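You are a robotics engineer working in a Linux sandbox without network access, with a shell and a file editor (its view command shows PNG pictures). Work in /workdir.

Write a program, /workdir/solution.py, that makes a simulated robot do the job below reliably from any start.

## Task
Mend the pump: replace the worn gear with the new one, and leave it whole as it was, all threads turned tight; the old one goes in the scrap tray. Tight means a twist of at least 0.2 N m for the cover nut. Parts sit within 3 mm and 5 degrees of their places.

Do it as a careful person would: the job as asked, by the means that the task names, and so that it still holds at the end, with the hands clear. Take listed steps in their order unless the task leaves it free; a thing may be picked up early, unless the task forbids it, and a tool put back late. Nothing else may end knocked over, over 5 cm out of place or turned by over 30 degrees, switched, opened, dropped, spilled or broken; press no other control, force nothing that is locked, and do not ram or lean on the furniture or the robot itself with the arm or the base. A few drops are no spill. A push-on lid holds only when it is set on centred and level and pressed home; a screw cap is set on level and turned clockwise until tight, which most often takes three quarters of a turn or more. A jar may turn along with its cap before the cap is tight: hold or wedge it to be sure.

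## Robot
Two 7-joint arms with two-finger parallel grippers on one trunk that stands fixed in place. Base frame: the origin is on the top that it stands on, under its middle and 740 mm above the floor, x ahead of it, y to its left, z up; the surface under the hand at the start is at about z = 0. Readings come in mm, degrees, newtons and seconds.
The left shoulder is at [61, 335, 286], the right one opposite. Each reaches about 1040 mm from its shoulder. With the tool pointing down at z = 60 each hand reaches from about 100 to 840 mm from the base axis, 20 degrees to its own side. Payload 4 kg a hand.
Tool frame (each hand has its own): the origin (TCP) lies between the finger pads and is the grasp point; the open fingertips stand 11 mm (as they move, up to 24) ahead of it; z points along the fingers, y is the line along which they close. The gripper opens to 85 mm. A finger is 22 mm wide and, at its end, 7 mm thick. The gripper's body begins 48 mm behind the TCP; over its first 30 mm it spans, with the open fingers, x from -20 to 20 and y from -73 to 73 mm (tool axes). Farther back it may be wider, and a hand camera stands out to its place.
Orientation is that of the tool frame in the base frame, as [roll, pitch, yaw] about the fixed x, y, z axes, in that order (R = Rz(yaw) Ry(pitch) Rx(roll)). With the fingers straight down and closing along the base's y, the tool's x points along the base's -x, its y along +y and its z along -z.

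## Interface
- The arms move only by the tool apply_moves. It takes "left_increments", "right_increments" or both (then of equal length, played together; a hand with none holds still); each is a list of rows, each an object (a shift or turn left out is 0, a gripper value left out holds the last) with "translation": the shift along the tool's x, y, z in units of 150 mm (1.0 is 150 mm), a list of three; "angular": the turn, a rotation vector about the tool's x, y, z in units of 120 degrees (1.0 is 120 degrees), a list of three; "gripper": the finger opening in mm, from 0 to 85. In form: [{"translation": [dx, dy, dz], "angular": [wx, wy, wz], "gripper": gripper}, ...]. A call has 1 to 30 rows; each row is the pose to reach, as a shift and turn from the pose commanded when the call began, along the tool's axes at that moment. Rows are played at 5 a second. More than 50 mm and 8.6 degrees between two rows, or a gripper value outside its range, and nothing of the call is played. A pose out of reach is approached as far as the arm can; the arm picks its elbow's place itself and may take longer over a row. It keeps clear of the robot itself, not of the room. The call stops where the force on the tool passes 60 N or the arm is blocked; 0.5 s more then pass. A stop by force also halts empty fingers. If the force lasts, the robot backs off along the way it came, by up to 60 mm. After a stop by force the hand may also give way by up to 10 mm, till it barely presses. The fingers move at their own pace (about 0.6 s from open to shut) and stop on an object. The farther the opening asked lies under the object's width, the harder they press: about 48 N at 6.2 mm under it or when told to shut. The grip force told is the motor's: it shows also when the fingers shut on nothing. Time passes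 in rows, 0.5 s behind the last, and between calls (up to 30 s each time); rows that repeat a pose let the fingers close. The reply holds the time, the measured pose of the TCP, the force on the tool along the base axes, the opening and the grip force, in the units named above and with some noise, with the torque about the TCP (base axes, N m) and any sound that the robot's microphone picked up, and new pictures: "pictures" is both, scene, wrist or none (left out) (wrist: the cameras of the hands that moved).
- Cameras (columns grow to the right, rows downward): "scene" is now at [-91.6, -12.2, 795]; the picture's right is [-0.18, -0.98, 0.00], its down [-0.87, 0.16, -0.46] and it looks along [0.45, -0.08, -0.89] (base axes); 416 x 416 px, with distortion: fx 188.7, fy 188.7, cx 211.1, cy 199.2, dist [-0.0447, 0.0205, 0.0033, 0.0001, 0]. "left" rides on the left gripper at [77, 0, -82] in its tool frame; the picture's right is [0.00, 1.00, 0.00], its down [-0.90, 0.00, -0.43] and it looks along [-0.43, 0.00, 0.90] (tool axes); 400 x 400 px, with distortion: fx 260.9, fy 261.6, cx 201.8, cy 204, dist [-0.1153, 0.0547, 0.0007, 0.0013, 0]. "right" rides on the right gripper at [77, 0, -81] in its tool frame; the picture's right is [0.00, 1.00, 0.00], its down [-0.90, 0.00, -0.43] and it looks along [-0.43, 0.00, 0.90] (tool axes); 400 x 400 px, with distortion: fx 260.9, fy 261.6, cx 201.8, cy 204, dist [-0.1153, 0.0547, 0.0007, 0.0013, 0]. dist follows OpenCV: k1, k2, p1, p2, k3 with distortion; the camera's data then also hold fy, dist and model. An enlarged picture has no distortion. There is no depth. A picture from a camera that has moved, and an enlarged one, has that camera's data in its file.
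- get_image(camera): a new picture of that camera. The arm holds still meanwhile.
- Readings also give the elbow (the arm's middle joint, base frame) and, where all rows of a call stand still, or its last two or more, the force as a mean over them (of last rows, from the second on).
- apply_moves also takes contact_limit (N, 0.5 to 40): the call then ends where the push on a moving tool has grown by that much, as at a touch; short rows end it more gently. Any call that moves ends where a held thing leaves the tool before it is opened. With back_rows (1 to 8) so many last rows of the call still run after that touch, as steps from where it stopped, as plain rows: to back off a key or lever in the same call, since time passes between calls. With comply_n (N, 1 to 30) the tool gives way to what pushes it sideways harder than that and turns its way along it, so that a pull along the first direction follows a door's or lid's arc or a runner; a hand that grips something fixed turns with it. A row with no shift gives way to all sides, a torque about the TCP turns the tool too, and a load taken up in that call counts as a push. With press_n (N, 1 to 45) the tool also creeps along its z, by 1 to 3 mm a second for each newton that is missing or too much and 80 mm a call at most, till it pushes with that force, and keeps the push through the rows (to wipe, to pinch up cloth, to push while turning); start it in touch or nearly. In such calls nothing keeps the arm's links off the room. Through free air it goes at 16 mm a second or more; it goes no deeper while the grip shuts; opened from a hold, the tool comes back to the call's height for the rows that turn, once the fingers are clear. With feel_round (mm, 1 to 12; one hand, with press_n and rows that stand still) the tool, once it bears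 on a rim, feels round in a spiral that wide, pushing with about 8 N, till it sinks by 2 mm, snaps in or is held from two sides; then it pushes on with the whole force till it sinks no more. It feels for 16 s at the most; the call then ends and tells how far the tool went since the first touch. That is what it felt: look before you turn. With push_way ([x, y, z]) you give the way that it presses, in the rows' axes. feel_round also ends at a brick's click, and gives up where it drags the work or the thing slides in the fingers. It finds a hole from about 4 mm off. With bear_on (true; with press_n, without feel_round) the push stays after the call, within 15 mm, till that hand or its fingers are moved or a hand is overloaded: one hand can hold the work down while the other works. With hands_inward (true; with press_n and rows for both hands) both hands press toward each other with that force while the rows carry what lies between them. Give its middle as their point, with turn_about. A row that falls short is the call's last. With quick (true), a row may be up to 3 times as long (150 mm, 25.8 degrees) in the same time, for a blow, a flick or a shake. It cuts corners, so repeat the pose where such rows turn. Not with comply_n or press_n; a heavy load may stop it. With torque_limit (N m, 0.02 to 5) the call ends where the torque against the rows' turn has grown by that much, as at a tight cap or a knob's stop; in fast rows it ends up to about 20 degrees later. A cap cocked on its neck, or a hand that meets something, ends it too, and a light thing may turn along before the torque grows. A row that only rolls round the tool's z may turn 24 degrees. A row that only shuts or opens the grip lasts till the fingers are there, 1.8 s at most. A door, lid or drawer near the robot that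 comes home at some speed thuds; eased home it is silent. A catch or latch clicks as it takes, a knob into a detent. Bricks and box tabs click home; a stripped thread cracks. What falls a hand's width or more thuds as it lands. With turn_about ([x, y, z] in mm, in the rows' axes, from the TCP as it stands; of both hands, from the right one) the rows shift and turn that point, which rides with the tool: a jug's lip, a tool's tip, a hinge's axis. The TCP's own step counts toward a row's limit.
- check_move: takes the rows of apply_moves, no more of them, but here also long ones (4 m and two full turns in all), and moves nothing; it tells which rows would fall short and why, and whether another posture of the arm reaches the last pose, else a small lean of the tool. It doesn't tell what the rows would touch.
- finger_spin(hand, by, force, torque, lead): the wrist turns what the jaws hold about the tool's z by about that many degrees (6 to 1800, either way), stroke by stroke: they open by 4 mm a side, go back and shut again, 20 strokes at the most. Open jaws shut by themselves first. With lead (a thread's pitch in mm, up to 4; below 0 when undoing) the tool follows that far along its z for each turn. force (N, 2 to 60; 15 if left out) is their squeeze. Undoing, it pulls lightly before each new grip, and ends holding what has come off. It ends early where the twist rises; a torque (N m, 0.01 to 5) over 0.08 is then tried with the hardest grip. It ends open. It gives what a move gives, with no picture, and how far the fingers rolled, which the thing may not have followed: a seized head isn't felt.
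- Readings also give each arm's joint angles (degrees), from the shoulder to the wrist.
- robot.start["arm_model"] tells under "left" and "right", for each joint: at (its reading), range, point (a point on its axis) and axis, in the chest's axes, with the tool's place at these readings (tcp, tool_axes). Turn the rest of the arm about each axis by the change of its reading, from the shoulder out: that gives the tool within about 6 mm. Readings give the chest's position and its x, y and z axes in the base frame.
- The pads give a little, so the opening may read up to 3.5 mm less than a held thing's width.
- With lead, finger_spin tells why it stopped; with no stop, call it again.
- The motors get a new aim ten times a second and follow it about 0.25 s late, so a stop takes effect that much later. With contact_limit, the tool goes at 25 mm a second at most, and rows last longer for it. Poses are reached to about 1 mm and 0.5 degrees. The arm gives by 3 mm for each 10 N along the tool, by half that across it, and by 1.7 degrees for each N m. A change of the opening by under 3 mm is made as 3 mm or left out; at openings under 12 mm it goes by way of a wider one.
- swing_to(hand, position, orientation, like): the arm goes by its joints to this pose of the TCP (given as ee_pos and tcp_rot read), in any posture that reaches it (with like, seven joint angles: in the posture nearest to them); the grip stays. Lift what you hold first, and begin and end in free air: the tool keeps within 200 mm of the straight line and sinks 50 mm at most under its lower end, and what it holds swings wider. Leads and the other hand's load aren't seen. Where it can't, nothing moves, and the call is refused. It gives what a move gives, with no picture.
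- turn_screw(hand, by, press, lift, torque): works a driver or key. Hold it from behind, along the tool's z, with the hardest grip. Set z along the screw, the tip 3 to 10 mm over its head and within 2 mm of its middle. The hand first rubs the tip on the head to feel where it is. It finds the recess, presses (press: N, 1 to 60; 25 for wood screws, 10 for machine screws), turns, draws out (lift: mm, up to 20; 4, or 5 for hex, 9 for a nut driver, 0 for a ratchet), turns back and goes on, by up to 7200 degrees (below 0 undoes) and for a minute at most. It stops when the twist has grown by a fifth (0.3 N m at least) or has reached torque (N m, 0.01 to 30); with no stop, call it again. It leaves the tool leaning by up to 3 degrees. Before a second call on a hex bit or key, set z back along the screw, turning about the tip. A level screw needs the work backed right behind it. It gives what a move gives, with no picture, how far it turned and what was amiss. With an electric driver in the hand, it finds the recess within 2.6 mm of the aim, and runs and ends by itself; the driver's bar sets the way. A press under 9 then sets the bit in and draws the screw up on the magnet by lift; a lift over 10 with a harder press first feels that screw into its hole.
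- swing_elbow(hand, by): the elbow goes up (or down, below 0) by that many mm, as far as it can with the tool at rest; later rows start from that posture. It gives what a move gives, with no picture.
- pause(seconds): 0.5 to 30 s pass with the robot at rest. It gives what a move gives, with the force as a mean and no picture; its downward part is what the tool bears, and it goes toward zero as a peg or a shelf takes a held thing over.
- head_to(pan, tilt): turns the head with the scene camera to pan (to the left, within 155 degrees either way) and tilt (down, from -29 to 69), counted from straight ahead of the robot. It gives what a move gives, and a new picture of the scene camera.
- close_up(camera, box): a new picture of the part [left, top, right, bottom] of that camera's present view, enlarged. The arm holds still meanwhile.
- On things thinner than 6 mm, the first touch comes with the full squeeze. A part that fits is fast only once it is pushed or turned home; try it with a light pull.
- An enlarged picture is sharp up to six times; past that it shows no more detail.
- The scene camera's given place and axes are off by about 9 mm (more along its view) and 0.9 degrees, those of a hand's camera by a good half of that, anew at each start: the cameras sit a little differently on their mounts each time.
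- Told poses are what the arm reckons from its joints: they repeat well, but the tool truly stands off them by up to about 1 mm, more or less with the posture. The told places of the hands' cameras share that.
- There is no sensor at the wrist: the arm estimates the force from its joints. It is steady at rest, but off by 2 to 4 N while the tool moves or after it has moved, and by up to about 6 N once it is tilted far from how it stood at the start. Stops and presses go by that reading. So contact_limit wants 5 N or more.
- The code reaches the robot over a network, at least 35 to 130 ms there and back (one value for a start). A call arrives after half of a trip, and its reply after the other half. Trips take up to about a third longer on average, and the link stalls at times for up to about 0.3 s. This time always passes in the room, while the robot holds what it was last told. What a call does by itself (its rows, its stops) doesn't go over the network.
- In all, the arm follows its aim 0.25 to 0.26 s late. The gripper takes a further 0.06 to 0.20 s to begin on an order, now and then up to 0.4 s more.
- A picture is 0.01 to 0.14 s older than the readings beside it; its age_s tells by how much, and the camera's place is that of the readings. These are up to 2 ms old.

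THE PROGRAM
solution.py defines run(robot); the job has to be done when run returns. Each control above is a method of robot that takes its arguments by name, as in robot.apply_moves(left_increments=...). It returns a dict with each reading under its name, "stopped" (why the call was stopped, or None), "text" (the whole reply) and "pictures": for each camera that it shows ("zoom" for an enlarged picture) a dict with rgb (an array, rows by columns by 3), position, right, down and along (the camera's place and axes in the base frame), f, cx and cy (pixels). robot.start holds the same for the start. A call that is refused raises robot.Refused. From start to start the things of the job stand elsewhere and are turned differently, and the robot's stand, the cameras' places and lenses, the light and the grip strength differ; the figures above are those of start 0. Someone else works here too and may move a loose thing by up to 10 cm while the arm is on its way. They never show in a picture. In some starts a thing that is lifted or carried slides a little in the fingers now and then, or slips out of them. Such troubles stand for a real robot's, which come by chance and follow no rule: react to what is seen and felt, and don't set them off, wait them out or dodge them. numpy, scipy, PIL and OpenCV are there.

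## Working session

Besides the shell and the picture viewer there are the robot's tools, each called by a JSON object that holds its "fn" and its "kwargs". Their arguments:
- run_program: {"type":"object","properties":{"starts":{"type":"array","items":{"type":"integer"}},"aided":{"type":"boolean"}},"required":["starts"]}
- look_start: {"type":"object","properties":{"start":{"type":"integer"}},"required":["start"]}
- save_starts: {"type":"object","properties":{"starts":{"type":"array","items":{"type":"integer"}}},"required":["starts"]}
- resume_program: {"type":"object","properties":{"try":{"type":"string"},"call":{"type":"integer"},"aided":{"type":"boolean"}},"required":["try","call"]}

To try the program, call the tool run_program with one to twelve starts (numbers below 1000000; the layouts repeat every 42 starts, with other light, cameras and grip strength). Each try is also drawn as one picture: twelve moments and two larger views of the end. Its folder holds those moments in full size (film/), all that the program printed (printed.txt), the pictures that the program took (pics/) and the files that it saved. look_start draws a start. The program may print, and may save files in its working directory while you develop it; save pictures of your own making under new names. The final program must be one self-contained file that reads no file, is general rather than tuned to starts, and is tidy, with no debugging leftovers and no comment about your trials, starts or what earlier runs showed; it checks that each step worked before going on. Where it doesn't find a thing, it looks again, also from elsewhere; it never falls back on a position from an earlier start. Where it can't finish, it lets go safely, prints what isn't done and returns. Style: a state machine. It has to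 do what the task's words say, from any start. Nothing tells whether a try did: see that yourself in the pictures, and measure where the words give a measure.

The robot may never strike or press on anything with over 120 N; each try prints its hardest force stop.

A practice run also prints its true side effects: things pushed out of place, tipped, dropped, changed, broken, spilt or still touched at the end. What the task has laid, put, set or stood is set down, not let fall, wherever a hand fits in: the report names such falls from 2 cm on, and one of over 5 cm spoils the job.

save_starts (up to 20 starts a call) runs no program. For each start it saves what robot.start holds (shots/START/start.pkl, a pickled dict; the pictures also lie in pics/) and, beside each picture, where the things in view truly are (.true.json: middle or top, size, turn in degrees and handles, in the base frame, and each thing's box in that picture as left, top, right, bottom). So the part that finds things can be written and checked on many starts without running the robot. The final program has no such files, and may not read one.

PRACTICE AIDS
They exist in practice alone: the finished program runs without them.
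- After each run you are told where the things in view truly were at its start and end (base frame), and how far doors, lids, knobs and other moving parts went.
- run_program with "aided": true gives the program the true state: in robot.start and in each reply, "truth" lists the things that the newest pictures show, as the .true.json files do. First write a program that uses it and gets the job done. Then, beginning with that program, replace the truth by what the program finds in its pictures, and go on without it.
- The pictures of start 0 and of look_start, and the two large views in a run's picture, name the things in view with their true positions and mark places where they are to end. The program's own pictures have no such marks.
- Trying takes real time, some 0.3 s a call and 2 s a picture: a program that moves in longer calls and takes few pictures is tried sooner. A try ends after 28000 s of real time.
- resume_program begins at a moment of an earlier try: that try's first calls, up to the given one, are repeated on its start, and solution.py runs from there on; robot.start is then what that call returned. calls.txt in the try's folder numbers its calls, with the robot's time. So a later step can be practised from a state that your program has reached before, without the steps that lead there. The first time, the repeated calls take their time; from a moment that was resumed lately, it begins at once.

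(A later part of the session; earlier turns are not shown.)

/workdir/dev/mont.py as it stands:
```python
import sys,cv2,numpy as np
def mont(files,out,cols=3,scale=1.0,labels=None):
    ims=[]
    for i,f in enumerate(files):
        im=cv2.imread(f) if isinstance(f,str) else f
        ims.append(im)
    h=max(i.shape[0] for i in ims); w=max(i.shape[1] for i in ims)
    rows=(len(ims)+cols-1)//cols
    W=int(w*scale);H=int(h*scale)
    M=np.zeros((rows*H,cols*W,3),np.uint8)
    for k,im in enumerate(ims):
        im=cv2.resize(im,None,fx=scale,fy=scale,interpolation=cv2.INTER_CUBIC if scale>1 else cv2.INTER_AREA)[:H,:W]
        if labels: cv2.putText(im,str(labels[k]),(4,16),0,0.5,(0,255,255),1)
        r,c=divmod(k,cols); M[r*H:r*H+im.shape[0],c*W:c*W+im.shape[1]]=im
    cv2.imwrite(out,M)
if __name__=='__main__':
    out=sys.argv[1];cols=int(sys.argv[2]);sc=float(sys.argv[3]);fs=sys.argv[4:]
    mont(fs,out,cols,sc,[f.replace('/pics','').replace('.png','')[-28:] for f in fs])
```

View /workdir/dev/m.png

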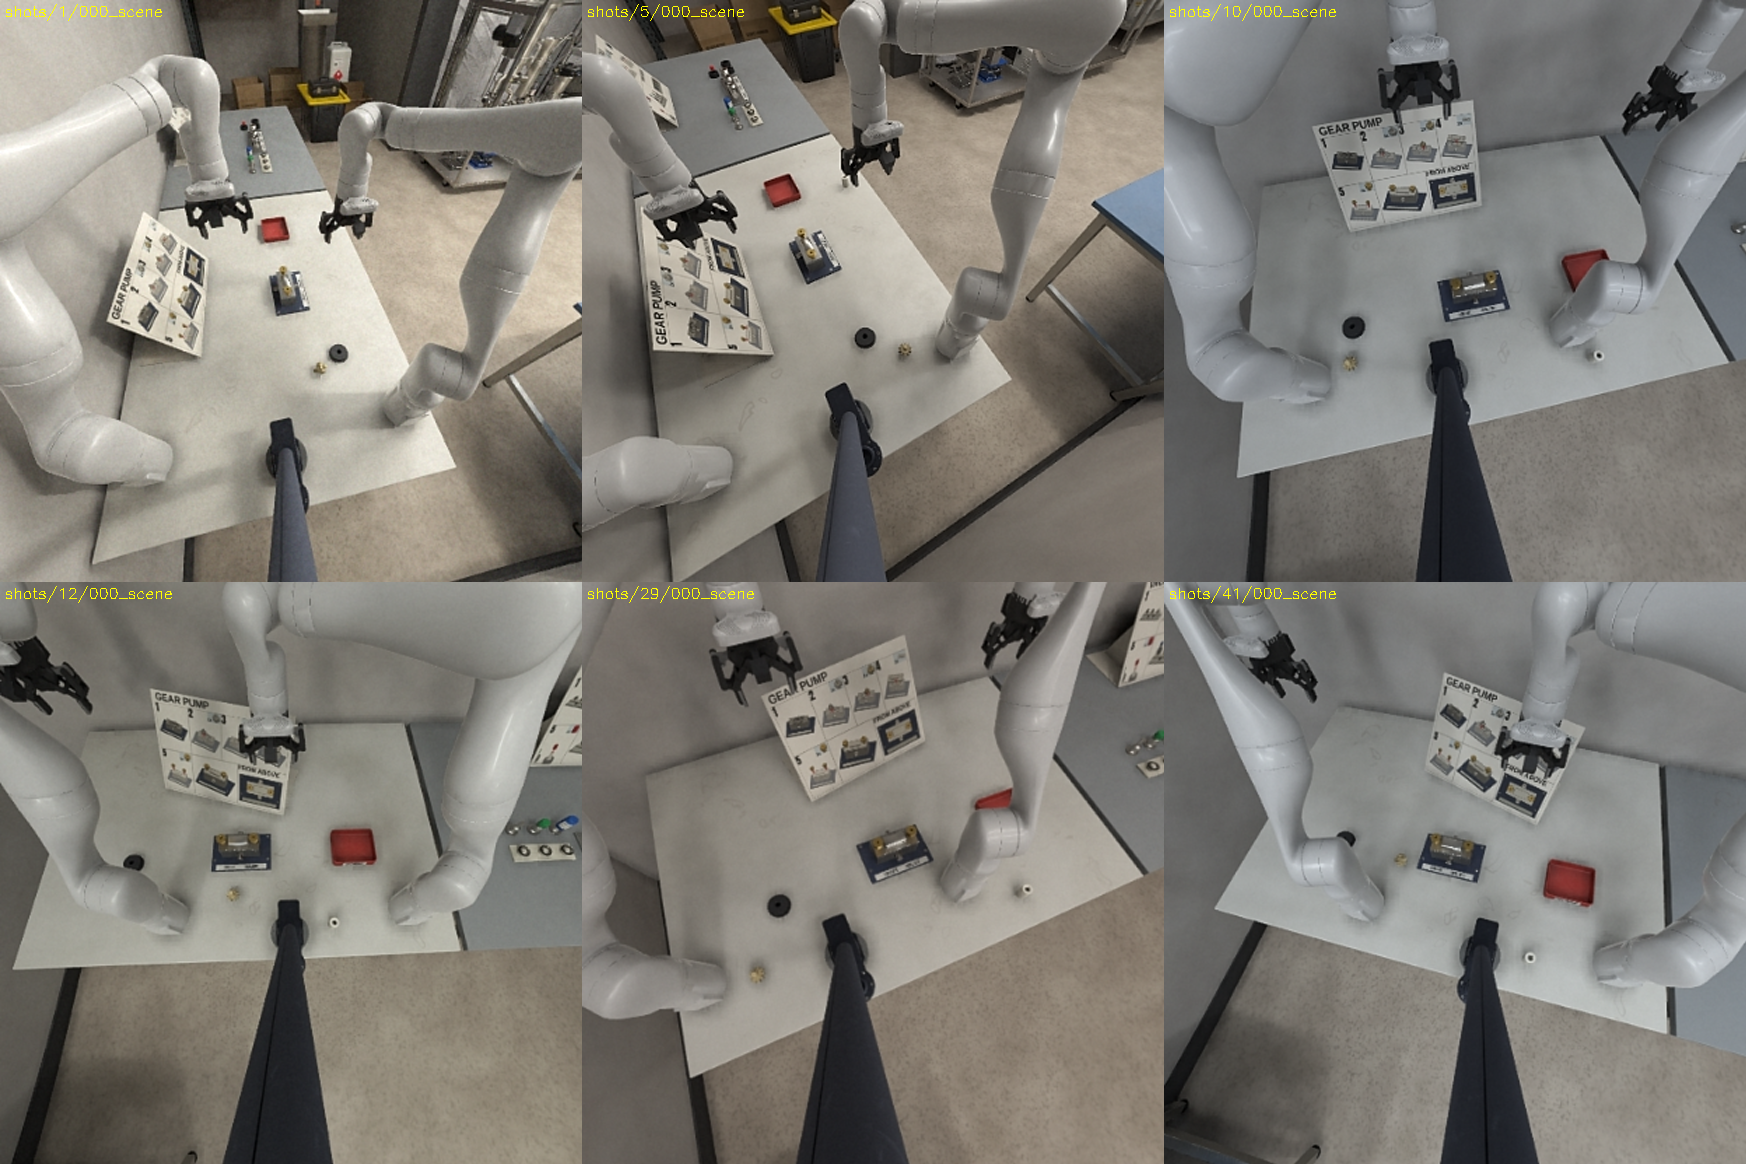

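```bash
cd /workdir; cat > dev/base.py <<'E'
import numpy as np, cv2, time
from scipy.spatial.transform import Rotation as Rot

def rot_of(rpy): return Rot.from_euler('xyz', rpy, degrees=True).as_matrix()
def down(yaw):
    return Rot.from_euler('z', yaw, degrees=True).as_matrix() @ np.diag([-1.,1.,-1.])
def project(pic, P):
    P=np.atleast_2d(P)-pic['position']
    x=P@pic['right']/(P@pic['along']); y=P@pic['down']/(P@pic['along'])
    d=pic.get('dist')
    if d is not None and len(d):
        k1,k2,p1,p2,k3=d; r2=x*x+y*y; g=1+k1*r2+k2*r2*r2+k3*r2**3
        x,y=x*g+2*p1*x*y+p2*(r2+2*x*x), y*g+p1*(r2+2*y*y)+2*p2*x*y
    return np.stack([pic['f']*x+pic['cx'], pic.get('fy',pic['f'])*y+pic['cy']],-1)
class Bot:
    def __init__(s, robot):
        s.r=robot; s.last=robot.start
    def pose(s,h):
        return np.array(s.last[h+'_ee_pos'],float), rot_of(s.last[h+'_tcp_rot'])
    def call(s,name,**k):
        s.last=getattr(s.r,name)(**k); return s.last
    def rows(s,h,p,R,grip=None,step=45,astep=8):
        p0,R0=s.pose(h)
        d=R0.T@(np.array(p,float)-p0); w=Rot.from_matrix(R0.T@R).as_rotvec(degrees=True)
        n=int(max(1,np.ceil(np.linalg.norm(d)/step),np.ceil(np.linalg.norm(w)/astep)))
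        rows=[{'translation':list(d*i/n/150),'angular':list(w*i/n/120)} for i in range(1,n+1)]
        if grip is not None:
            for r in rows: r['gripper']=grip
        return rows
    def move(s,h,p,R=None,grip=None,step=45,astep=8,**k):
        if R is None: R=s.pose(h)[1]
        rows=s.rows(h,p,R,grip,step,astep)
        if len(rows)>30:
            s.call('apply_moves',**{h+'_increments':rows[:30]},**k)
            return s.move(h,p,R,grip,step,astep,**k)
        r=s.call('apply_moves',**{h+'_increments':rows},**k)
        if r['stopped']: print('stopped',r['stopped'])
        return r
    def grip(s,h,g,n=1):
        return s.call('apply_moves',**{h+'_increments':[{'gripper':g}]*n})
    def zoom(s,cam,pic,P,half):
        u,v=project(pic,np.array(P,float))[0]
        return s.call('close_up',camera=cam,box=[int(u-half),int(v-half),int(u+half),int(v+half)])['pictures']['zoom']
E
cat dev/base.py > solution.py; cat >> solution.py <<'E'
def run(robot):
    b=Bot(robot)
    b.move('right',[380,-300,340],down(0))
    r=b.call('get_image',camera='scene'); pic=r['pictures']['scene']
    print(r['text'])
    b.zoom('scene',pic,[590,-36,133],55)
    b.zoom('scene',pic,[590,60,160],30)
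    b.zoom('scene',pic,[590,-130,160],30)
    b.zoom('scene',pic,[560,60,70],30)
    b.zoom('scene',pic,[560,-130,70],30)
    z=b.zoom('scene',pic,[213,90,40],30)
    print({k:v for k,v in z.items() if k!='rgb'}, z['rgb'].shape)
    print(b.last['text'])
    b.zoom('scene',pic,[189,233,20],15)
    b.move('left',[230,150,200],down(0))
    r=b.call('get_image',camera='left'); pic=r['pictures']['left']
    print(r['text'])
    b.zoom('left',pic,[213,90,40],90)
    b.zoom('left',pic,[189,233,20],35)
E
```

```text
(no output)
```

{"fn": "run_program", "kwargs": {"starts": [0], "aided": true}}

```text
start 0: the program crashed; ended at 3 s after 9 calls; force stops 0; side effects: none; picture: runs/005_start0/film.png
truly, at the start (base frame, mm): new gear middle [189.0, 233.0, 22.0], turned 177.0 degrees; pump cover middle [213.0, 90.0, 62.0], turned -90.0 degrees; cover nut middle [213.0, 136.0, 73.0], turned -90.0 degrees; cover nut middle [213.0, 44.0, 73.0], turned -90.0 degrees; scrap tray top [203.0, -250.0, 4.0], turned -90.0 degrees; leaflet middle [600.0, -36.0, 133.0], turned -96.0 degrees; gear holder middle [178.0, 420.0, 9.0], turned -90.0 degrees; scrap tray middle [203.0, -250.0, 15.0], turned -90.0 degrees
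truly, at the end (base frame, mm): new gear middle [189.0, 233.0, 22.0], turned 177.0 degrees; pump cover middle [213.0, 90.0, 62.0], turned -90.0 degrees; cover nut middle [213.0, 136.0, 73.0], turned -90.0 degrees; cover nut middle [213.0, 44.0, 73.0], turned -90.0 degrees; scrap tray top [203.0, -250.0, 4.0], turned -90.0 degrees; gear holder middle [178.0, 420.0, 9.0], turned -90.0 degrees; scrap tray middle [203.0, -250.0, 15.0], turned -90.0 degrees; leaflet middle [600.0, -36.0, 133.0], turned -96.0 degrees
taken
{'position': array([-91.6, -12.3, 795. ]), 'right': array([-0.1766, -0.9843,  0.    ]), 'down': array([-0.8739,  0.1568, -0.4601]), 'along': array([ 0.4529, -0.0812, -0.8878]), 'f': 1298.3, 'cx': 464.5, 'cy': 50.8, 'age_s': 0.032} (416, 416, 3)
6.88 times; it has an f, cx and cy of its own
Traceback (most recent call last):
  File "solution.py", line 58, in run
    b.move('left',[230,150,200],down(0))
    ~~~~~~^^^^^^^^^^^^^^^^^^^^^^^^^^^^^^
  File "solution.py", line 32, in move
    rows=s.rows(h,p,R,grip,step,astep)
  File "solution.py", line 23, in rows
    p0,R0=s.pose(h)
          ~~~~~~^^^
  File "solution.py", line 19, in pose
    return np.array(s.last[h+'_ee_pos'],float), rot_of(s.last[h+'_tcp_rot'])
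                    ~~~~~~^^^^^^^^^^^^^
KeyError: 'left_ee_pos'
```

```bash
cd /workdir; ls runs/005_start0 runs/005_start0/pics; cat runs/005_start0/calls.txt; python3 dev/mont.py dev/m.png 3 1.4 runs/005_start0/pics/*zoom*.png
```

```text
runs/005_start0:
calls.txt
film
film.png
pics
printed.txt
solution.py

runs/005_start0/pics:
000_left.json
000_left.png
000_right.json
000_right.png
000_scene.json
000_scene.png
002_scene.json
002_scene.png
003_zoom.json
003_zoom.png
004_zoom.json
004_zoom.png
005_zoom.json
005_zoom.png
006_zoom.json
006_zoom.png
007_zoom.json
007_zoom.png
008_zoom.json
008_zoom.png
009_zoom.json
009_zoom.png
1 2.5 s apply_moves
2 2.6 s get_image
3 2.6 s close_up
4 2.7 s close_up
5 2.8 s close_up
6 2.9 s close_up
7 2.9 s close_up
8 3.0 s close_up
9 3.1 s close_up
```

View /workdir/dev/m.png

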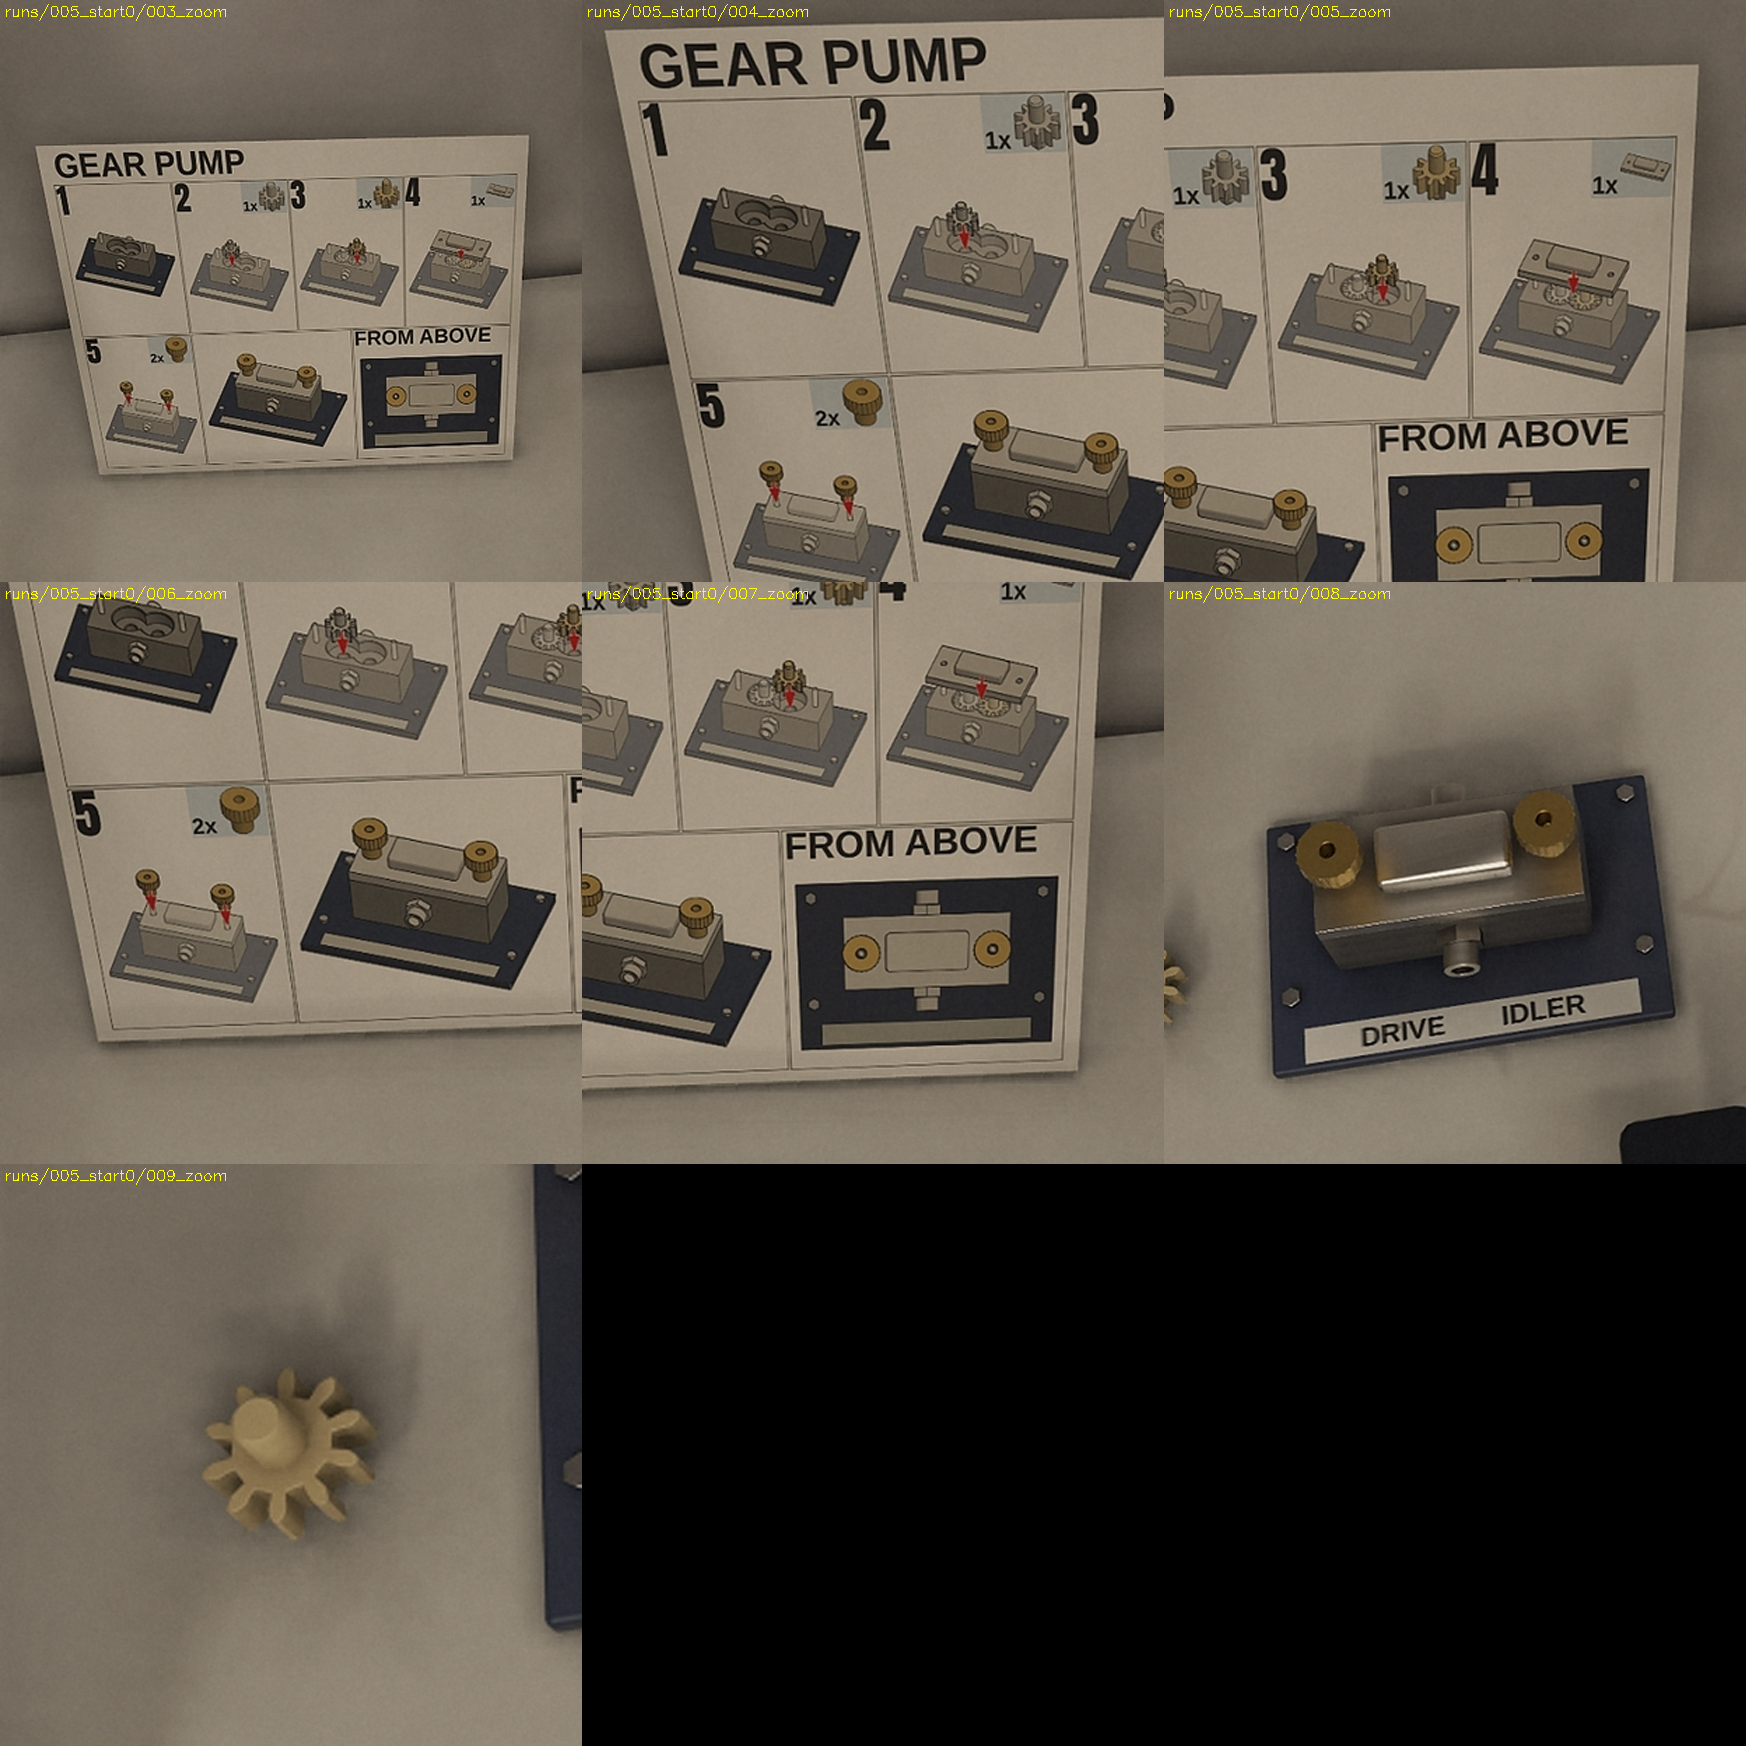

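```bash
cd /workdir; python3 - <<'E'
s=open('dev/base.py').read()
s=s.replace("s.last=getattr(s.r,name)(**k); return s.last","r=getattr(s.r,name)(**k)\n        if 'left_ee_pos' in r: s.last=r\n        return r")
s+='''
    def pic(s,cam):
        return s.call('get_image',camera=cam)['pictures'][cam]
def frame(z,xhint):
    z=np.array(z,float); z/=np.linalg.norm(z); x=np.array(xhint,float); x-=z*(x@z); x/=np.linalg.norm(x)
    return np.stack([x,np.cross(z,x),z],1)
CAM=np.array([77,0,-82.]); CAL=np.array([-0.43,0,0.903])
def look_pose(P,yaw,elev,dist):
    """tool pose so that camera looks at P from elevation elev (90 = straight down)"""
    tilt=90-elev-25.45
    R=down(yaw)@Rot.from_euler('y',-tilt,degrees=True).as_matrix()
    a=R@CAL
    return np.array(P,float)-a*dist-R@CAM, R
'''
open('dev/base.py','w').write(s)
E
cat dev/base.py > solution.py; cat >> solution.py <<'E'
def run(robot):
    b=Bot(robot)
    b.move('right',[380,-300,340],down(0))
    p,R=look_pose([213,90,60],0,90,220); print(p,R)
    b.move('left',p,R)
    print(b.last['text'])
    pic=b.pic('left')
    b.zoom('left',pic,[213,90,60],100)
    b.zoom('left',pic,[213,136,80],33)
    for el,yaw in [(90,0),(40,0),(30,-90)]:
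        p,R=look_pose([189,233,20],yaw,el,220); print(p)
        b.move('left',[p[0],p[1],200],R)
        b.move('left',p,R)
        print(b.last['left_ee_pos'],b.last['left_joint angles'])
        pic=b.pic('left')
        b.zoom('left',pic,[189,233,20],40)
    b.zoom('left',pic,[213,136,70],35)
E
```

```text
(no output)
```

{"fn": "run_program", "kwargs": {"starts": [0], "aided": true}}

```text
start 0: the program ran to its end; ended at 12 s after 18 calls; force stops 0; side effects: none; picture: runs/006_start0/film.png
truly, at the start (base frame, mm): new gear middle [189.0, 233.0, 22.0], turned 177.0 degrees; pump cover middle [213.0, 90.0, 62.0], turned -90.0 degrees; cover nut middle [213.0, 136.0, 73.0], turned -90.0 degrees; cover nut middle [213.0, 44.0, 73.0], turned -90.0 degrees; scrap tray top [203.0, -250.0, 4.0], turned -90.0 degrees; leaflet middle [600.0, -36.0, 133.0], turned -96.0 degrees; gear holder middle [178.0, 420.0, 9.0], turned -90.0 degrees; scrap tray middle [203.0, -250.0, 15.0], turned -90.0 degrees
truly, at the end (base frame, mm): new gear middle [189.0, 233.0, 22.0], turned 177.0 degrees; pump cover middle [213.0, 90.0, 62.0], turned -90.0 degrees; cover nut middle [213.0, 136.0, 73.0], turned -90.0 degrees; cover nut middle [213.0, 44.0, 73.0], turned -90.0 degrees; scrap tray top [203.0, -250.0, 4.0], turned -90.0 degrees; gear holder middle [178.0, 420.0, 9.0], turned -90.0 degrees; scrap tray middle [203.0, -250.0, 15.0], turned -90.0 degrees; leaflet middle [600.0, -36.0, 133.0], turned -96.0 degrees
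[247.23941057  90.         172.90251708] [[-0.90296063  0.         -0.42972328]
 [ 0.          1.          0.        ]
 [ 0.42972328  0.         -0.90296063]]
clock: 5.2
left_ee_pos: [246.6, 89.9, 173.1]
left_tcp_rot: [179.6, -25.2, 179.8]
left_contact_force: [0.7, 2.0, -0.8]
left_ft_torque: [-0.22, 0.2, 0.0]
left_finger_gap: 85.0
left_finger_force: 0.1
left_joint angles: [81.6, 38.3, 68.2, 110.9, -38.9, 85.4, -175.5]
left_elbow: [108.1, 68.9, 612.1]
right_ee_pos: [379.9, -299.0, 339.9]
right_tcp_rot: [180.0, -0.1, -180.0]
right_contact_force: [0.1, -0.8, 0.2]
right_ft_torque: [0.18, -0.03, 0.22]
right_finger_gap: 85.0
right_finger_force: 0.1
right_joint angles: [16.0, 1.4, 11.1, 99.0, -0.3, 79.6, 175.1]
right_elbow: [73.0, -331.9, 706.0]
left joints allow a turn about the tool's z of: [360.0, -30.0]
chest position: [-0.0, -0.1, 285.8]
chest axes: [[1.0, 0.0, 0.0], [0.0, 1.0, 0.0], [0.0, 0.0, 1.0]]
head pan, tilt: [-10.2, 62.6]
[223.23941057 233.         132.90251708]
[222.8, 233.6, 132.9] [70.3, 41.2, 78.3, 129.4, -34.9, 75.0, -146.2]
[124.52032305 233.         118.80124928]
[183.9, 232.7, 159.3] [115.1, 31.8, 118.1, 143.9, -30.5, 62.2, -154.6]
[189.         313.65674266 106.1034579 ]
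[183.9, 233.7, 159.6] [115.9, 31.8, 119.1, 144.3, -30.4, 61.9, -153.9]
```

```bash
cd /workdir; cat runs/006_start0/calls.txt; python3 dev/mont.py dev/m.png 3 1.3 $(ls runs/006_start0/pics/*.png | grep -v 000_ | head -9)
```

```text
1 2.5 s apply_moves
2 5.2 s apply_moves
3 5.3 s get_image
4 5.3 s close_up
5 5.4 s close_up
6 6.7 s apply_moves
7 7.8 s apply_moves
8 7.9 s get_image
9 8.0 s close_up
10 9.4 s apply_moves
11 10.1 s apply_moves
12 10.2 s get_image
13 10.2 s close_up
14 11.0 s apply_moves
15 11.8 s apply_moves
16 11.8 s get_image
17 11.9 s close_up
18 12.0 s close_up
```

View /workdir/dev/m.png

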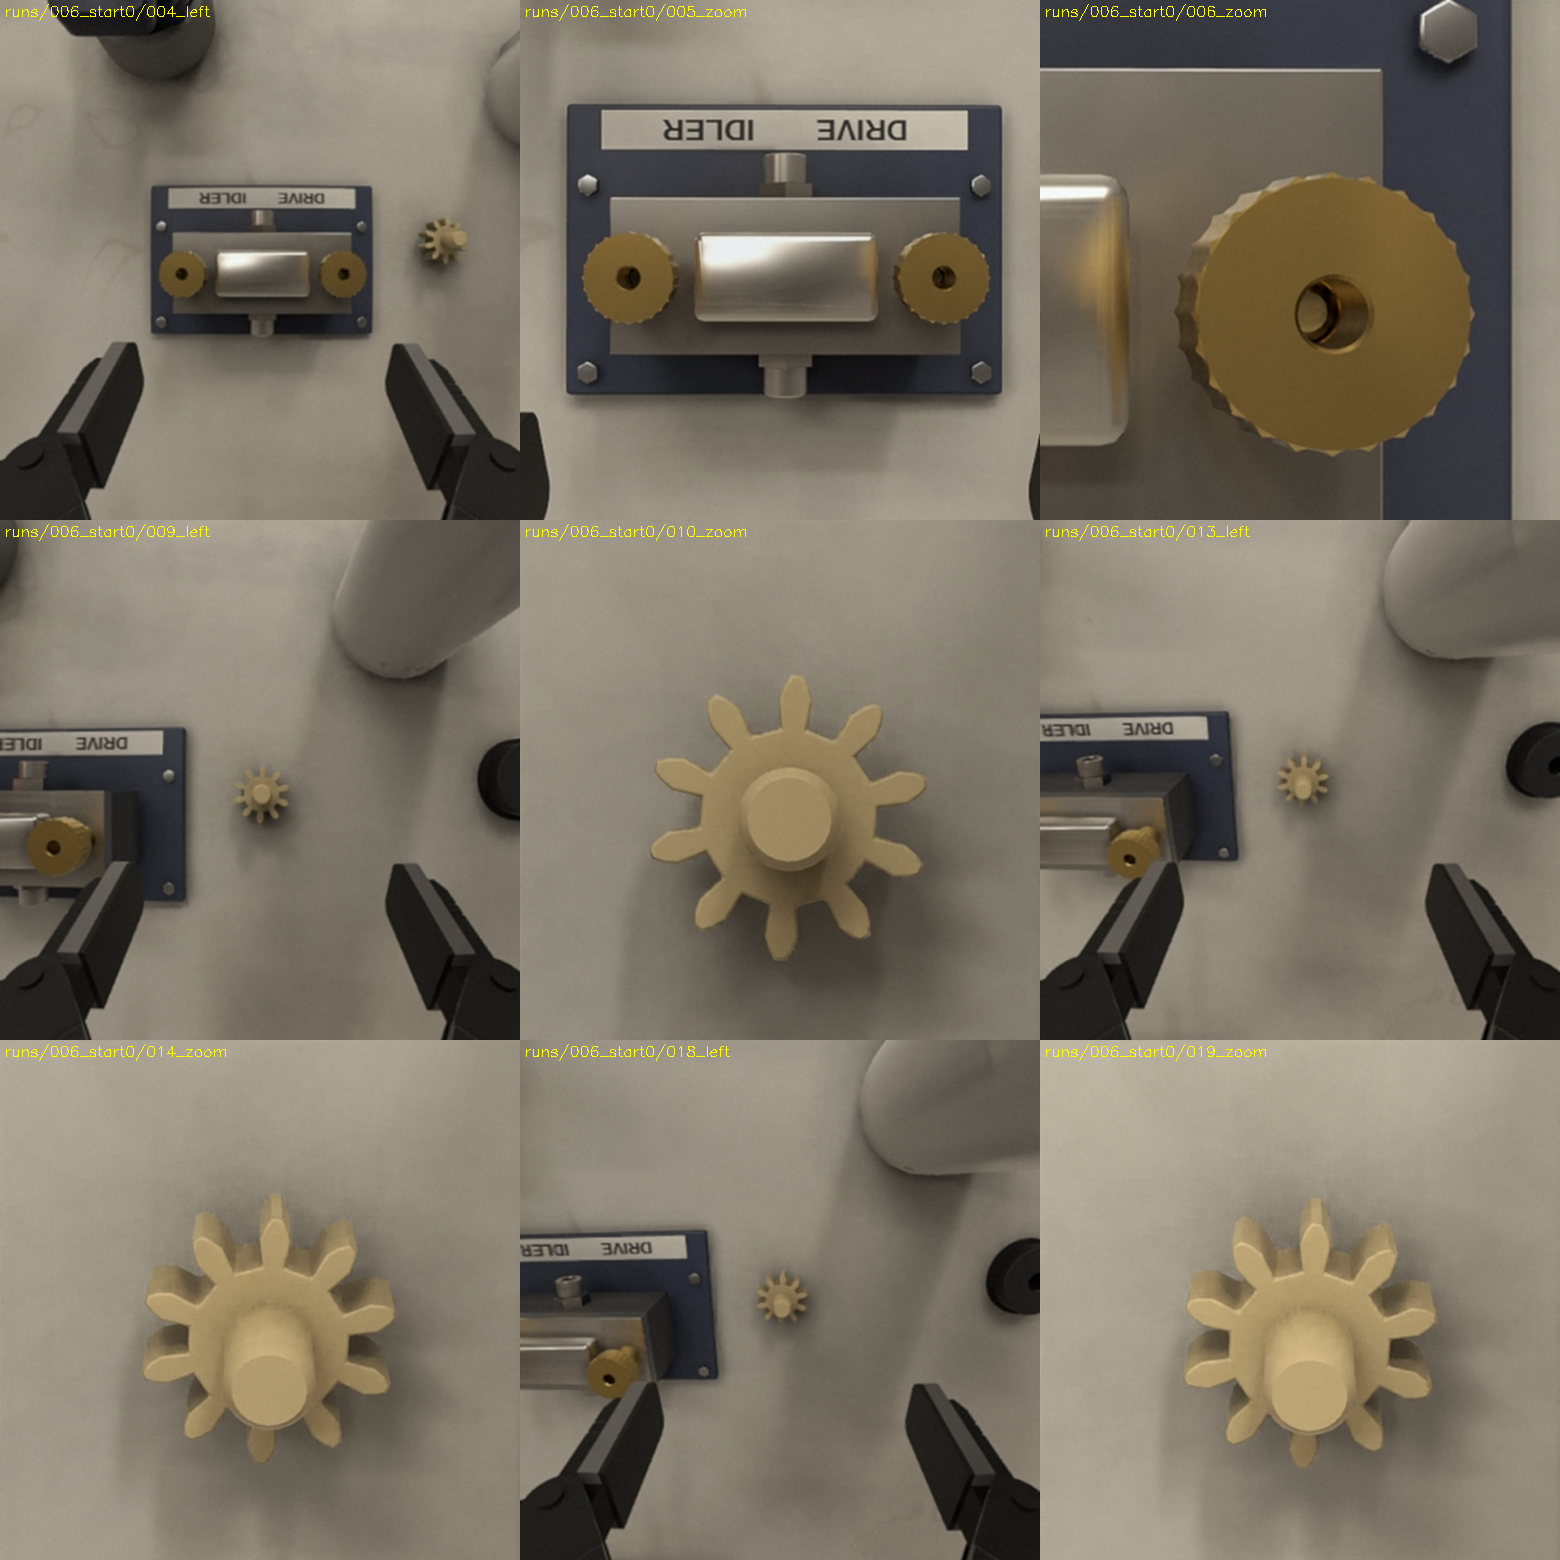

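```bash
cd /workdir; cat >> dev/base.py <<'E'
def brief(r,h):
    t=r['text'].split('\n')
    keep=[l for l in t if not l.startswith(('chest','head','left_' if h=='right' else 'right_','left joints' if h=='right' else 'right joints',h+'_elbow','truth'))]
    print(' | '.join(l.replace(h+'_','') for l in keep))
E
cat dev/base.py > solution.py; cat >> solution.py <<'E'
def run(robot):
    b=Bot(robot)
    h='right'
    # watcher
    b.move('left',[330,330,280],down(-90))
    p,R=look_pose([213,44,70],-90,25,300); print(p)
    r=b.call('check_move',left_increments=b.rows('left',p,R)); print(r)
    b.move('left',p,R); brief(b.last,'left')
    b.move(h,[213,44,300],down(-90)); brief(b.last,h)
    b.move(h,[213,44,130],down(-90),grip=45); brief(b.last,h)
    pic=b.pic('left'); b.zoom('left',pic,[213,44,90],50)
    b.move(h,[213,44,99],down(-90)); brief(b.last,h)
    b.grip(h,0); brief(b.last,h)
    pic=b.pic('left'); b.zoom('left',pic,[213,44,80],35)
    pic=b.pic('right'); b.zoom('right',pic,[213,44,80],50)
    r=b.call('finger_spin',hand=h,by=-360,force=40,torque=1.0,lead=-1.0); brief(r,h); print(r.keys())
    b.zoom('left',b.pic('left'),[213,44,80],35)
    r=b.call('finger_spin',hand=h,by=-1800,force=20,lead=-1.0); brief(r,h)
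    b.zoom('left',b.pic('left'),[213,44,80],35)
    print(b.last.get('truth'))
E
```

```text
(no output)
```

{"fn": "run_program", "kwargs": {"starts": [0], "aided": true}}

```text
start 0: the program ran to its end; ended at 110 s after 19 calls; force stops 0; side effects: none; picture: runs/007_start0/film.png
truly, at the start (base frame, mm): new gear middle [189.0, 233.0, 22.0], turned 177.0 degrees; pump cover middle [213.0, 90.0, 62.0], turned -90.0 degrees; cover nut middle [213.0, 136.0, 73.0], turned -90.0 degrees; cover nut middle [213.0, 44.0, 73.0], turned -90.0 degrees; scrap tray top [203.0, -250.0, 4.0], turned -90.0 degrees; leaflet middle [600.0, -36.0, 133.0], turned -96.0 degrees; gear holder middle [178.0, 420.0, 9.0], turned -90.0 degrees; scrap tray middle [203.0, -250.0, 15.0], turned -90.0 degrees
truly, at the end (base frame, mm): new gear middle [189.0, 233.0, 22.0], turned 177.0 degrees; pump cover middle [213.0, 90.0, 62.0], turned -90.0 degrees; cover nut middle [213.0, 136.0, 73.0], turned -90.0 degrees; cover nut middle [213.0, 44.0, 76.0], turned -70.0 degrees; scrap tray top [203.0, -250.0, 4.0], turned -90.0 degrees; gear holder middle [178.0, 420.0, 9.0], turned -90.0 degrees; scrap tray middle [203.0, -250.0, 15.0], turned -90.0 degrees; long roller middle [-27.0, -170.0, 23.0], turned -98.0 degrees; leaflet middle [600.0, -36.0, 133.0], turned -96.0 degrees
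02] | ft_torque: [0.14, 0.03, 0.05] | finger_gap: 26.9 | finger_force: 48.0 | joint angles: [69.7, 29.3, 3.0, 111.8, -2.5, 39.0, 24.9] | right joints allow a turn about the tool's z of: [240.0, -220.0]
clock: 39.7 | ee_pos: [212.5, 43.6, 99.9] | tcp_rot: [-179.8, -0.2, -89.8] | contact_force: [-0.5, -0.6, 0.7] | mean force: [-0.4, -0.63, 0.75] | ft_torque: [-0.07, 0.05, 0.09] | finger_gap: 41.0 | finger_force: 0.2 | joint angles: [29.9, 44.9, -59.6, 110.2, 48.5, 54.9, 156.7] | fingers rolled: -360.0 | strokes: 3
dict_keys(['stopped', 'text', 'clock', 'left_ee_pos', 'left_tcp_rot', 'left_contact_force', 'left_mean force', 'left_ft_torque', 'left_finger_gap', 'left_finger_force', 'left_joint angles', 'left_elbow', 'right_ee_pos', 'right_tcp_rot', 'right_contact_force', 'right_mean force', 'right_ft_torque', 'right_finger_gap', 'right_finger_force', 'right_joint angles', 'right_elbow', 'chest position', 'chest axes', 'head pan, tilt', 'fingers rolled', 'strokes', 'truth', 'pictures'])
clock: 109.4 | ee_pos: [212.6, 43.9, 101.9] | tcp_rot: [179.8, 0.2, -70.6] | contact_force: [-0.4, -0.8, 1.4] | mean force: [-0.36, -0.88, 1.51] | ft_torque: [0.16, -0.09, -0.06] | finger_gap: 41.0 | finger_force: 0.1 | joint angles: [25.4, 51.8, -70.5, 110.0, 56.2, 62.5, 169.3] | fingers rolled: -740.0 | strokes: 5
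[{'name': 'new gear', 'centre': [189.0, 233.0, 22.0], 'size': [36.0, 35.0, 43.0], 'yaw': 177.0, 'tilt': 0, 'foot_top_z': [0.0, 43.0]}, {'name': 'pump cover', 'centre': [213.0, 90.0, 62.0], 'size': [116.0, 52.0, 22.0], 'yaw': -90.0, 'tilt': 0, 'foot_top_z': [51.0, 73.0]}, {'name': 'cover nut', 'centre': [213.0, 136.0, 73.0], 'size': [27.0, 27.0, 27.0], 'yaw': -90.0, 'tilt': 0, 'foot_top_z': [60.0, 87.0]}, {'name': 'cover nut', 'centre': [213.0, 44.0, 76.0], 'size': [27.0, 27.0, 27.0], 'yaw': -70.0, 'tilt': 0, 'foot_top_z': [63.0, 90.0]}, {'name': 'scrap tray', 'top': [203.0, -250.0, 4.0], 'size': [120.0, 100.0], 'yaw': -90.0}, {'name': 'gear holder', 'centre': [178.0, 420.0, 9.0], 'size': [60.0, 60.0, 17.0], 'yaw': -90.0, 'tilt': 0, 'foot_top_z': [0.0, 17.0]}, {'name': 'scrap tray', 'centre': [203.0, -250.0, 15.0], 'size': [130.0, 110.0, 30.0], 'yaw': -90.0, 'tilt': 0, 'foot_top_z': [0.0, 30.0]}, {'name': 'long roller', 'centre': [-27.0, -170.0, 23.0], 'size': [26.0, 25.0, 45.0], 'yaw': -98.0, 'tilt': 0, 'foot_top_z': [0.0, 45.0]}, {'name': 'leaflet', 'centre': [600.0, -36.0, 133.0], 'size': [420.0, 193.0, 265.0], 'yaw': -96.0, 'tilt': 0, 'foot_top_z': [0.0, 265.0]}]
```

```bash
cd /workdir; cut -c1-900 runs/007_start0/printed.txt | head -12; python3 dev/mont.py dev/m.png 3 1.0 $(ls runs/007_start0/pics/*.png | grep -v 000_ | grep -e zoom -e right| head -9)
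```

```text
[213.         204.37792828 182.54390307]
{'stopped': None, 'text': 'left hand would fall short: row 5 (row 5: joint 4 at its end (1 is at the shoulder); short by 29.0 mm and 6.0 degrees; no clear posture reaches the last pose from here; it does with the tool turned by [0.0, 12.0, -10.0] degrees about the base axes)', 'left hand would fall short': 'row 5 (row 5: joint 4 at its end (1 is at the shoulder); short by 29.0 mm and 6.0 degrees; no clear posture reaches the last pose from here; it does with the tool turned by [0.0, 12.0, -10.0] degrees about the base axes)', 'truth': [{'name': 'new gear', 'centre': [189.0, 233.0, 22.0], 'size': [36.0, 35.0, 43.0], 'yaw': 177.0, 'tilt': 0, 'foot_top_z': [0.0, 43.0]}, {'name': 'pump cover', 'centre': [213.0, 90.0, 62.0], 'size': [116.0, 52.0, 22.0], 'yaw': -90.0, 'tilt': 0, 'foot_top_z': [51.0, 73.0]}, {'name': 'cover nut', 'centre': [213.0, 136.0, 73.0], 'size': [27.0, 27.0, 27.0], 'yaw'
clock: 5.1 | ee_pos: [229.9, 222.3, 197.6] | tcp_rot: [-179.6, 33.8, 90.5] | contact_force: [1.0, 1.6, -1.0] | ft_torque: [-0.2, 0.19, -0.13] | finger_gap: 85.0 | finger_force: 0.1 | joint angles: [11.8, -1.9, 32.5, 144.9, -37.3, 56.3, -43.3] | left hand out of reach, approached as far as the arm can: row 5 (row 5: joint 4 at its end (1 is at the shoulder); short by 29.0 mm and 6.0 degrees) | left joints allow a turn about the tool's z of: [210.0, -130.0]
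clock: 8.1 | ee_pos: [213.0, 44.6, 299.9] | tcp_rot: [179.9, -0.2, 90.0] | contact_force: [-0.8, -0.3, 0.3] | ft_torque: [0.0, -0.04, 0.18] | finger_gap: 85.0 | finger_force: 0.0 | joint angles: [68.9, 13.8, 1.6, 91.9, -0.3, 74.1, 22.8] | right joints allow a turn about the tool's z of: [210.0, -160.0]
clock: 9.4 | ee_pos: [212.6, 43.4, 130.5] | tcp_rot: [180.0, 0.2, 90.1] | contact_force: [-0.1, 0.0, 1.1] | ft_torque: [-0.12, 0.03, -0.04] | finger_gap: 45.2 | finger_force: 0.1 | joint angles: [69.2, 25.9, 2.1, 109.6, -1.2, 44.7, 23.6] | right joints allow a turn about the tool's z of: [240.0, -220.0]
clock: 10.5 | ee_pos: [213.1, 43.7, 98.7] | tcp_rot: [-179.9, 0.0, 89.9] | contact_force: [-0.5, -0.4, 0.6] | ft_torque: [0.08, 0.02, -0.09] | finger_gap: 45.2 | finger_force: 0.1 | joint angles: [69.7, 29.3, 3.1, 111.8, -2.5, 39.0, 24.9] | right joints allow a turn about the tool's z of: [240.0, -220.0]
clock: 11.7 | ee_pos: [212.5, 43.8, 98.7] | tcp_rot: [-179.9, 0.0, 90.0] | contact_force: [-2.4, -1.2, 1.2] | mean force: [-1.33, -1.01, 1.02] | ft_torque: [0.14, 0.03, 0.05] | finger_gap: 26.9 | finger_force: 48.0 | joint angles: [69.7, 29.3, 3.0, 111.8, -2.5, 39.0, 24.9] | right joints allow a turn about the tool's z of: [240.0, -220.0]
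clock: 39.7 | ee_pos: [212.5, 43.6, 99.9] | tcp_rot: [-179.8, -0.2, -89.8] | contact_force: [-0.5, -0.6, 0.7] | mean force: [-0.4, -0.63, 0.75] | ft_torque: [-0.07, 0.05, 0.09] | finger_gap: 41.0 | finger_force: 0.2 | joint angles: [29.9, 44.9, -59.6, 110.2, 48.5, 54.9, 156.7] | fingers rolled: -360.0 | strokes: 3
dict_keys(['stopped', 'text', 'clock', 'left_ee_pos', 'left_tcp_rot', 'left_contact_force', 'left_mean force', 'left_ft_torque', 'left_finger_gap', 'left_finger_force', 'left_joint angles', 'left_elbow', 'right_ee_pos', 'right_tcp_rot', 'right_contact_force', 'right_mean force', 'right_ft_torque', 'right_finger_gap', 'right_finger_force', 'right_joint angles', 'right_elbow', 'chest position', 'chest axes', 'head pan, tilt', 'fingers rolled', 'strokes', 'truth', 'pictures'])
clock: 109.4 | ee_pos: [212.6, 43.9, 101.9] | tcp_rot: [179.8, 0.2, -70.6] | contact_force: [-0.4, -0.8, 1.4] | mean force: [-0.36, -0.88, 1.51] | ft_torque: [0.16, -0.09, -0.06] | finger_gap: 41.0 | finger_force: 0.1 | joint angles: [25.4, 51.8, -70.5, 110.0, 56.2, 62.5, 169.3] | fingers rolled: -740.0 | strokes: 5
[{'name': 'new gear', 'centre': [189.0, 233.0, 22.0], 'size': [36.0, 35.0, 43.0], 'yaw': 177.0, 'tilt': 0, 'foot_top_z': [0.0, 43.0]}, {'name': 'pump cover', 'centre': [213.0, 90.0, 62.0], 'size': [116.0, 52.0, 22.0], 'yaw': -90.0, 'tilt': 0, 'foot_top_z': [51.0, 73.0]}, {'name': 'cover nut', 'centre': [213.0, 136.0, 73.0], 'size': [27.0, 27.0, 27.0], 'yaw': -90.0, 'tilt': 0, 'foot_top_z': [60.0, 87.0]}, {'name': 'cover nut', 'centre': [213.0, 44.0, 76.0], 'size': [27.0, 27.0, 27.0], 'yaw': -70.0, 'tilt': 0, 'foot_top_z': [63.0, 90.0]}, {'name': 'scrap tray', 'top': [203.0, -250.0, 4.0], 'size': [120.0, 100.0], 'yaw': -90.0}, {'name': 'gear holder', 'centre': [178.0, 420.0, 9.0],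 'size': [60.0, 60.0, 17.0], 'yaw': -90.0, 'tilt': 0, 'foot_top_z': [0.0, 17.0]}, {'name': 'scrap tray', 'centre': [203.0, -250.0, 15.0], 'size': [130.0, 110.0, 30.0], 'yaw': -90.0, 'tilt': 0, 'foot_top_z': [0.0,
```

View /workdir/dev/m.png

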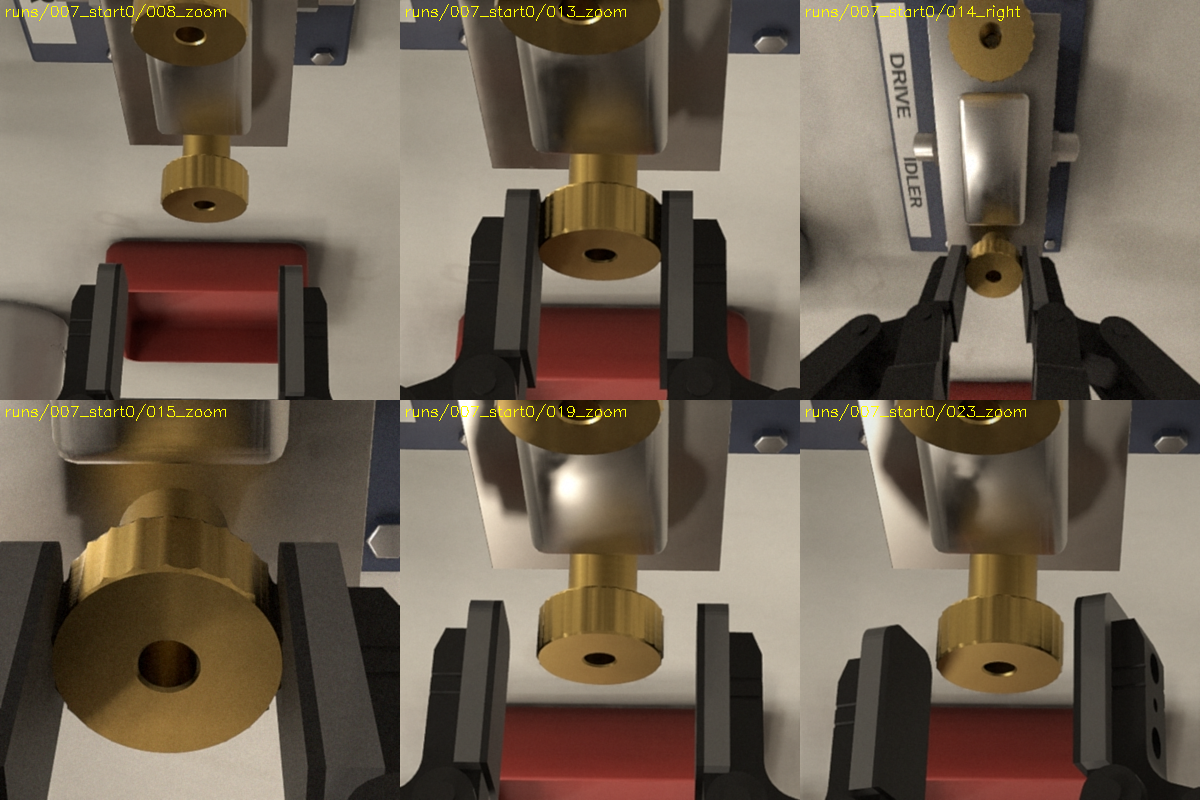

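```bash
cd /workdir; cat dev/base.py > solution.py; cat >> solution.py <<'E'
def run(robot):
    b=Bot(robot)
    h='right'
    b.call('pause',seconds=0.5)
    for i in range(6):
        r=b.call('finger_spin',hand=h,by=-1800,force=20,lead=-1.0); brief(r,h)
        if r[h+'_finger_gap']<30: break
    b.zoom('left',b.pic('left'),[213,44,80],35)
    print([t for t in b.last.get('truth') if 'nut' in t['name']])
    p,R=b.pose(h)
    b.move(h,p+[0,0,25],R); brief(b.last,h)
    b.zoom('left',b.pic('left'),[213,44,85],40)
    print([t for t in b.last.get('truth') if 'nut' in t['name']])
E
```

```text
(no output)
```

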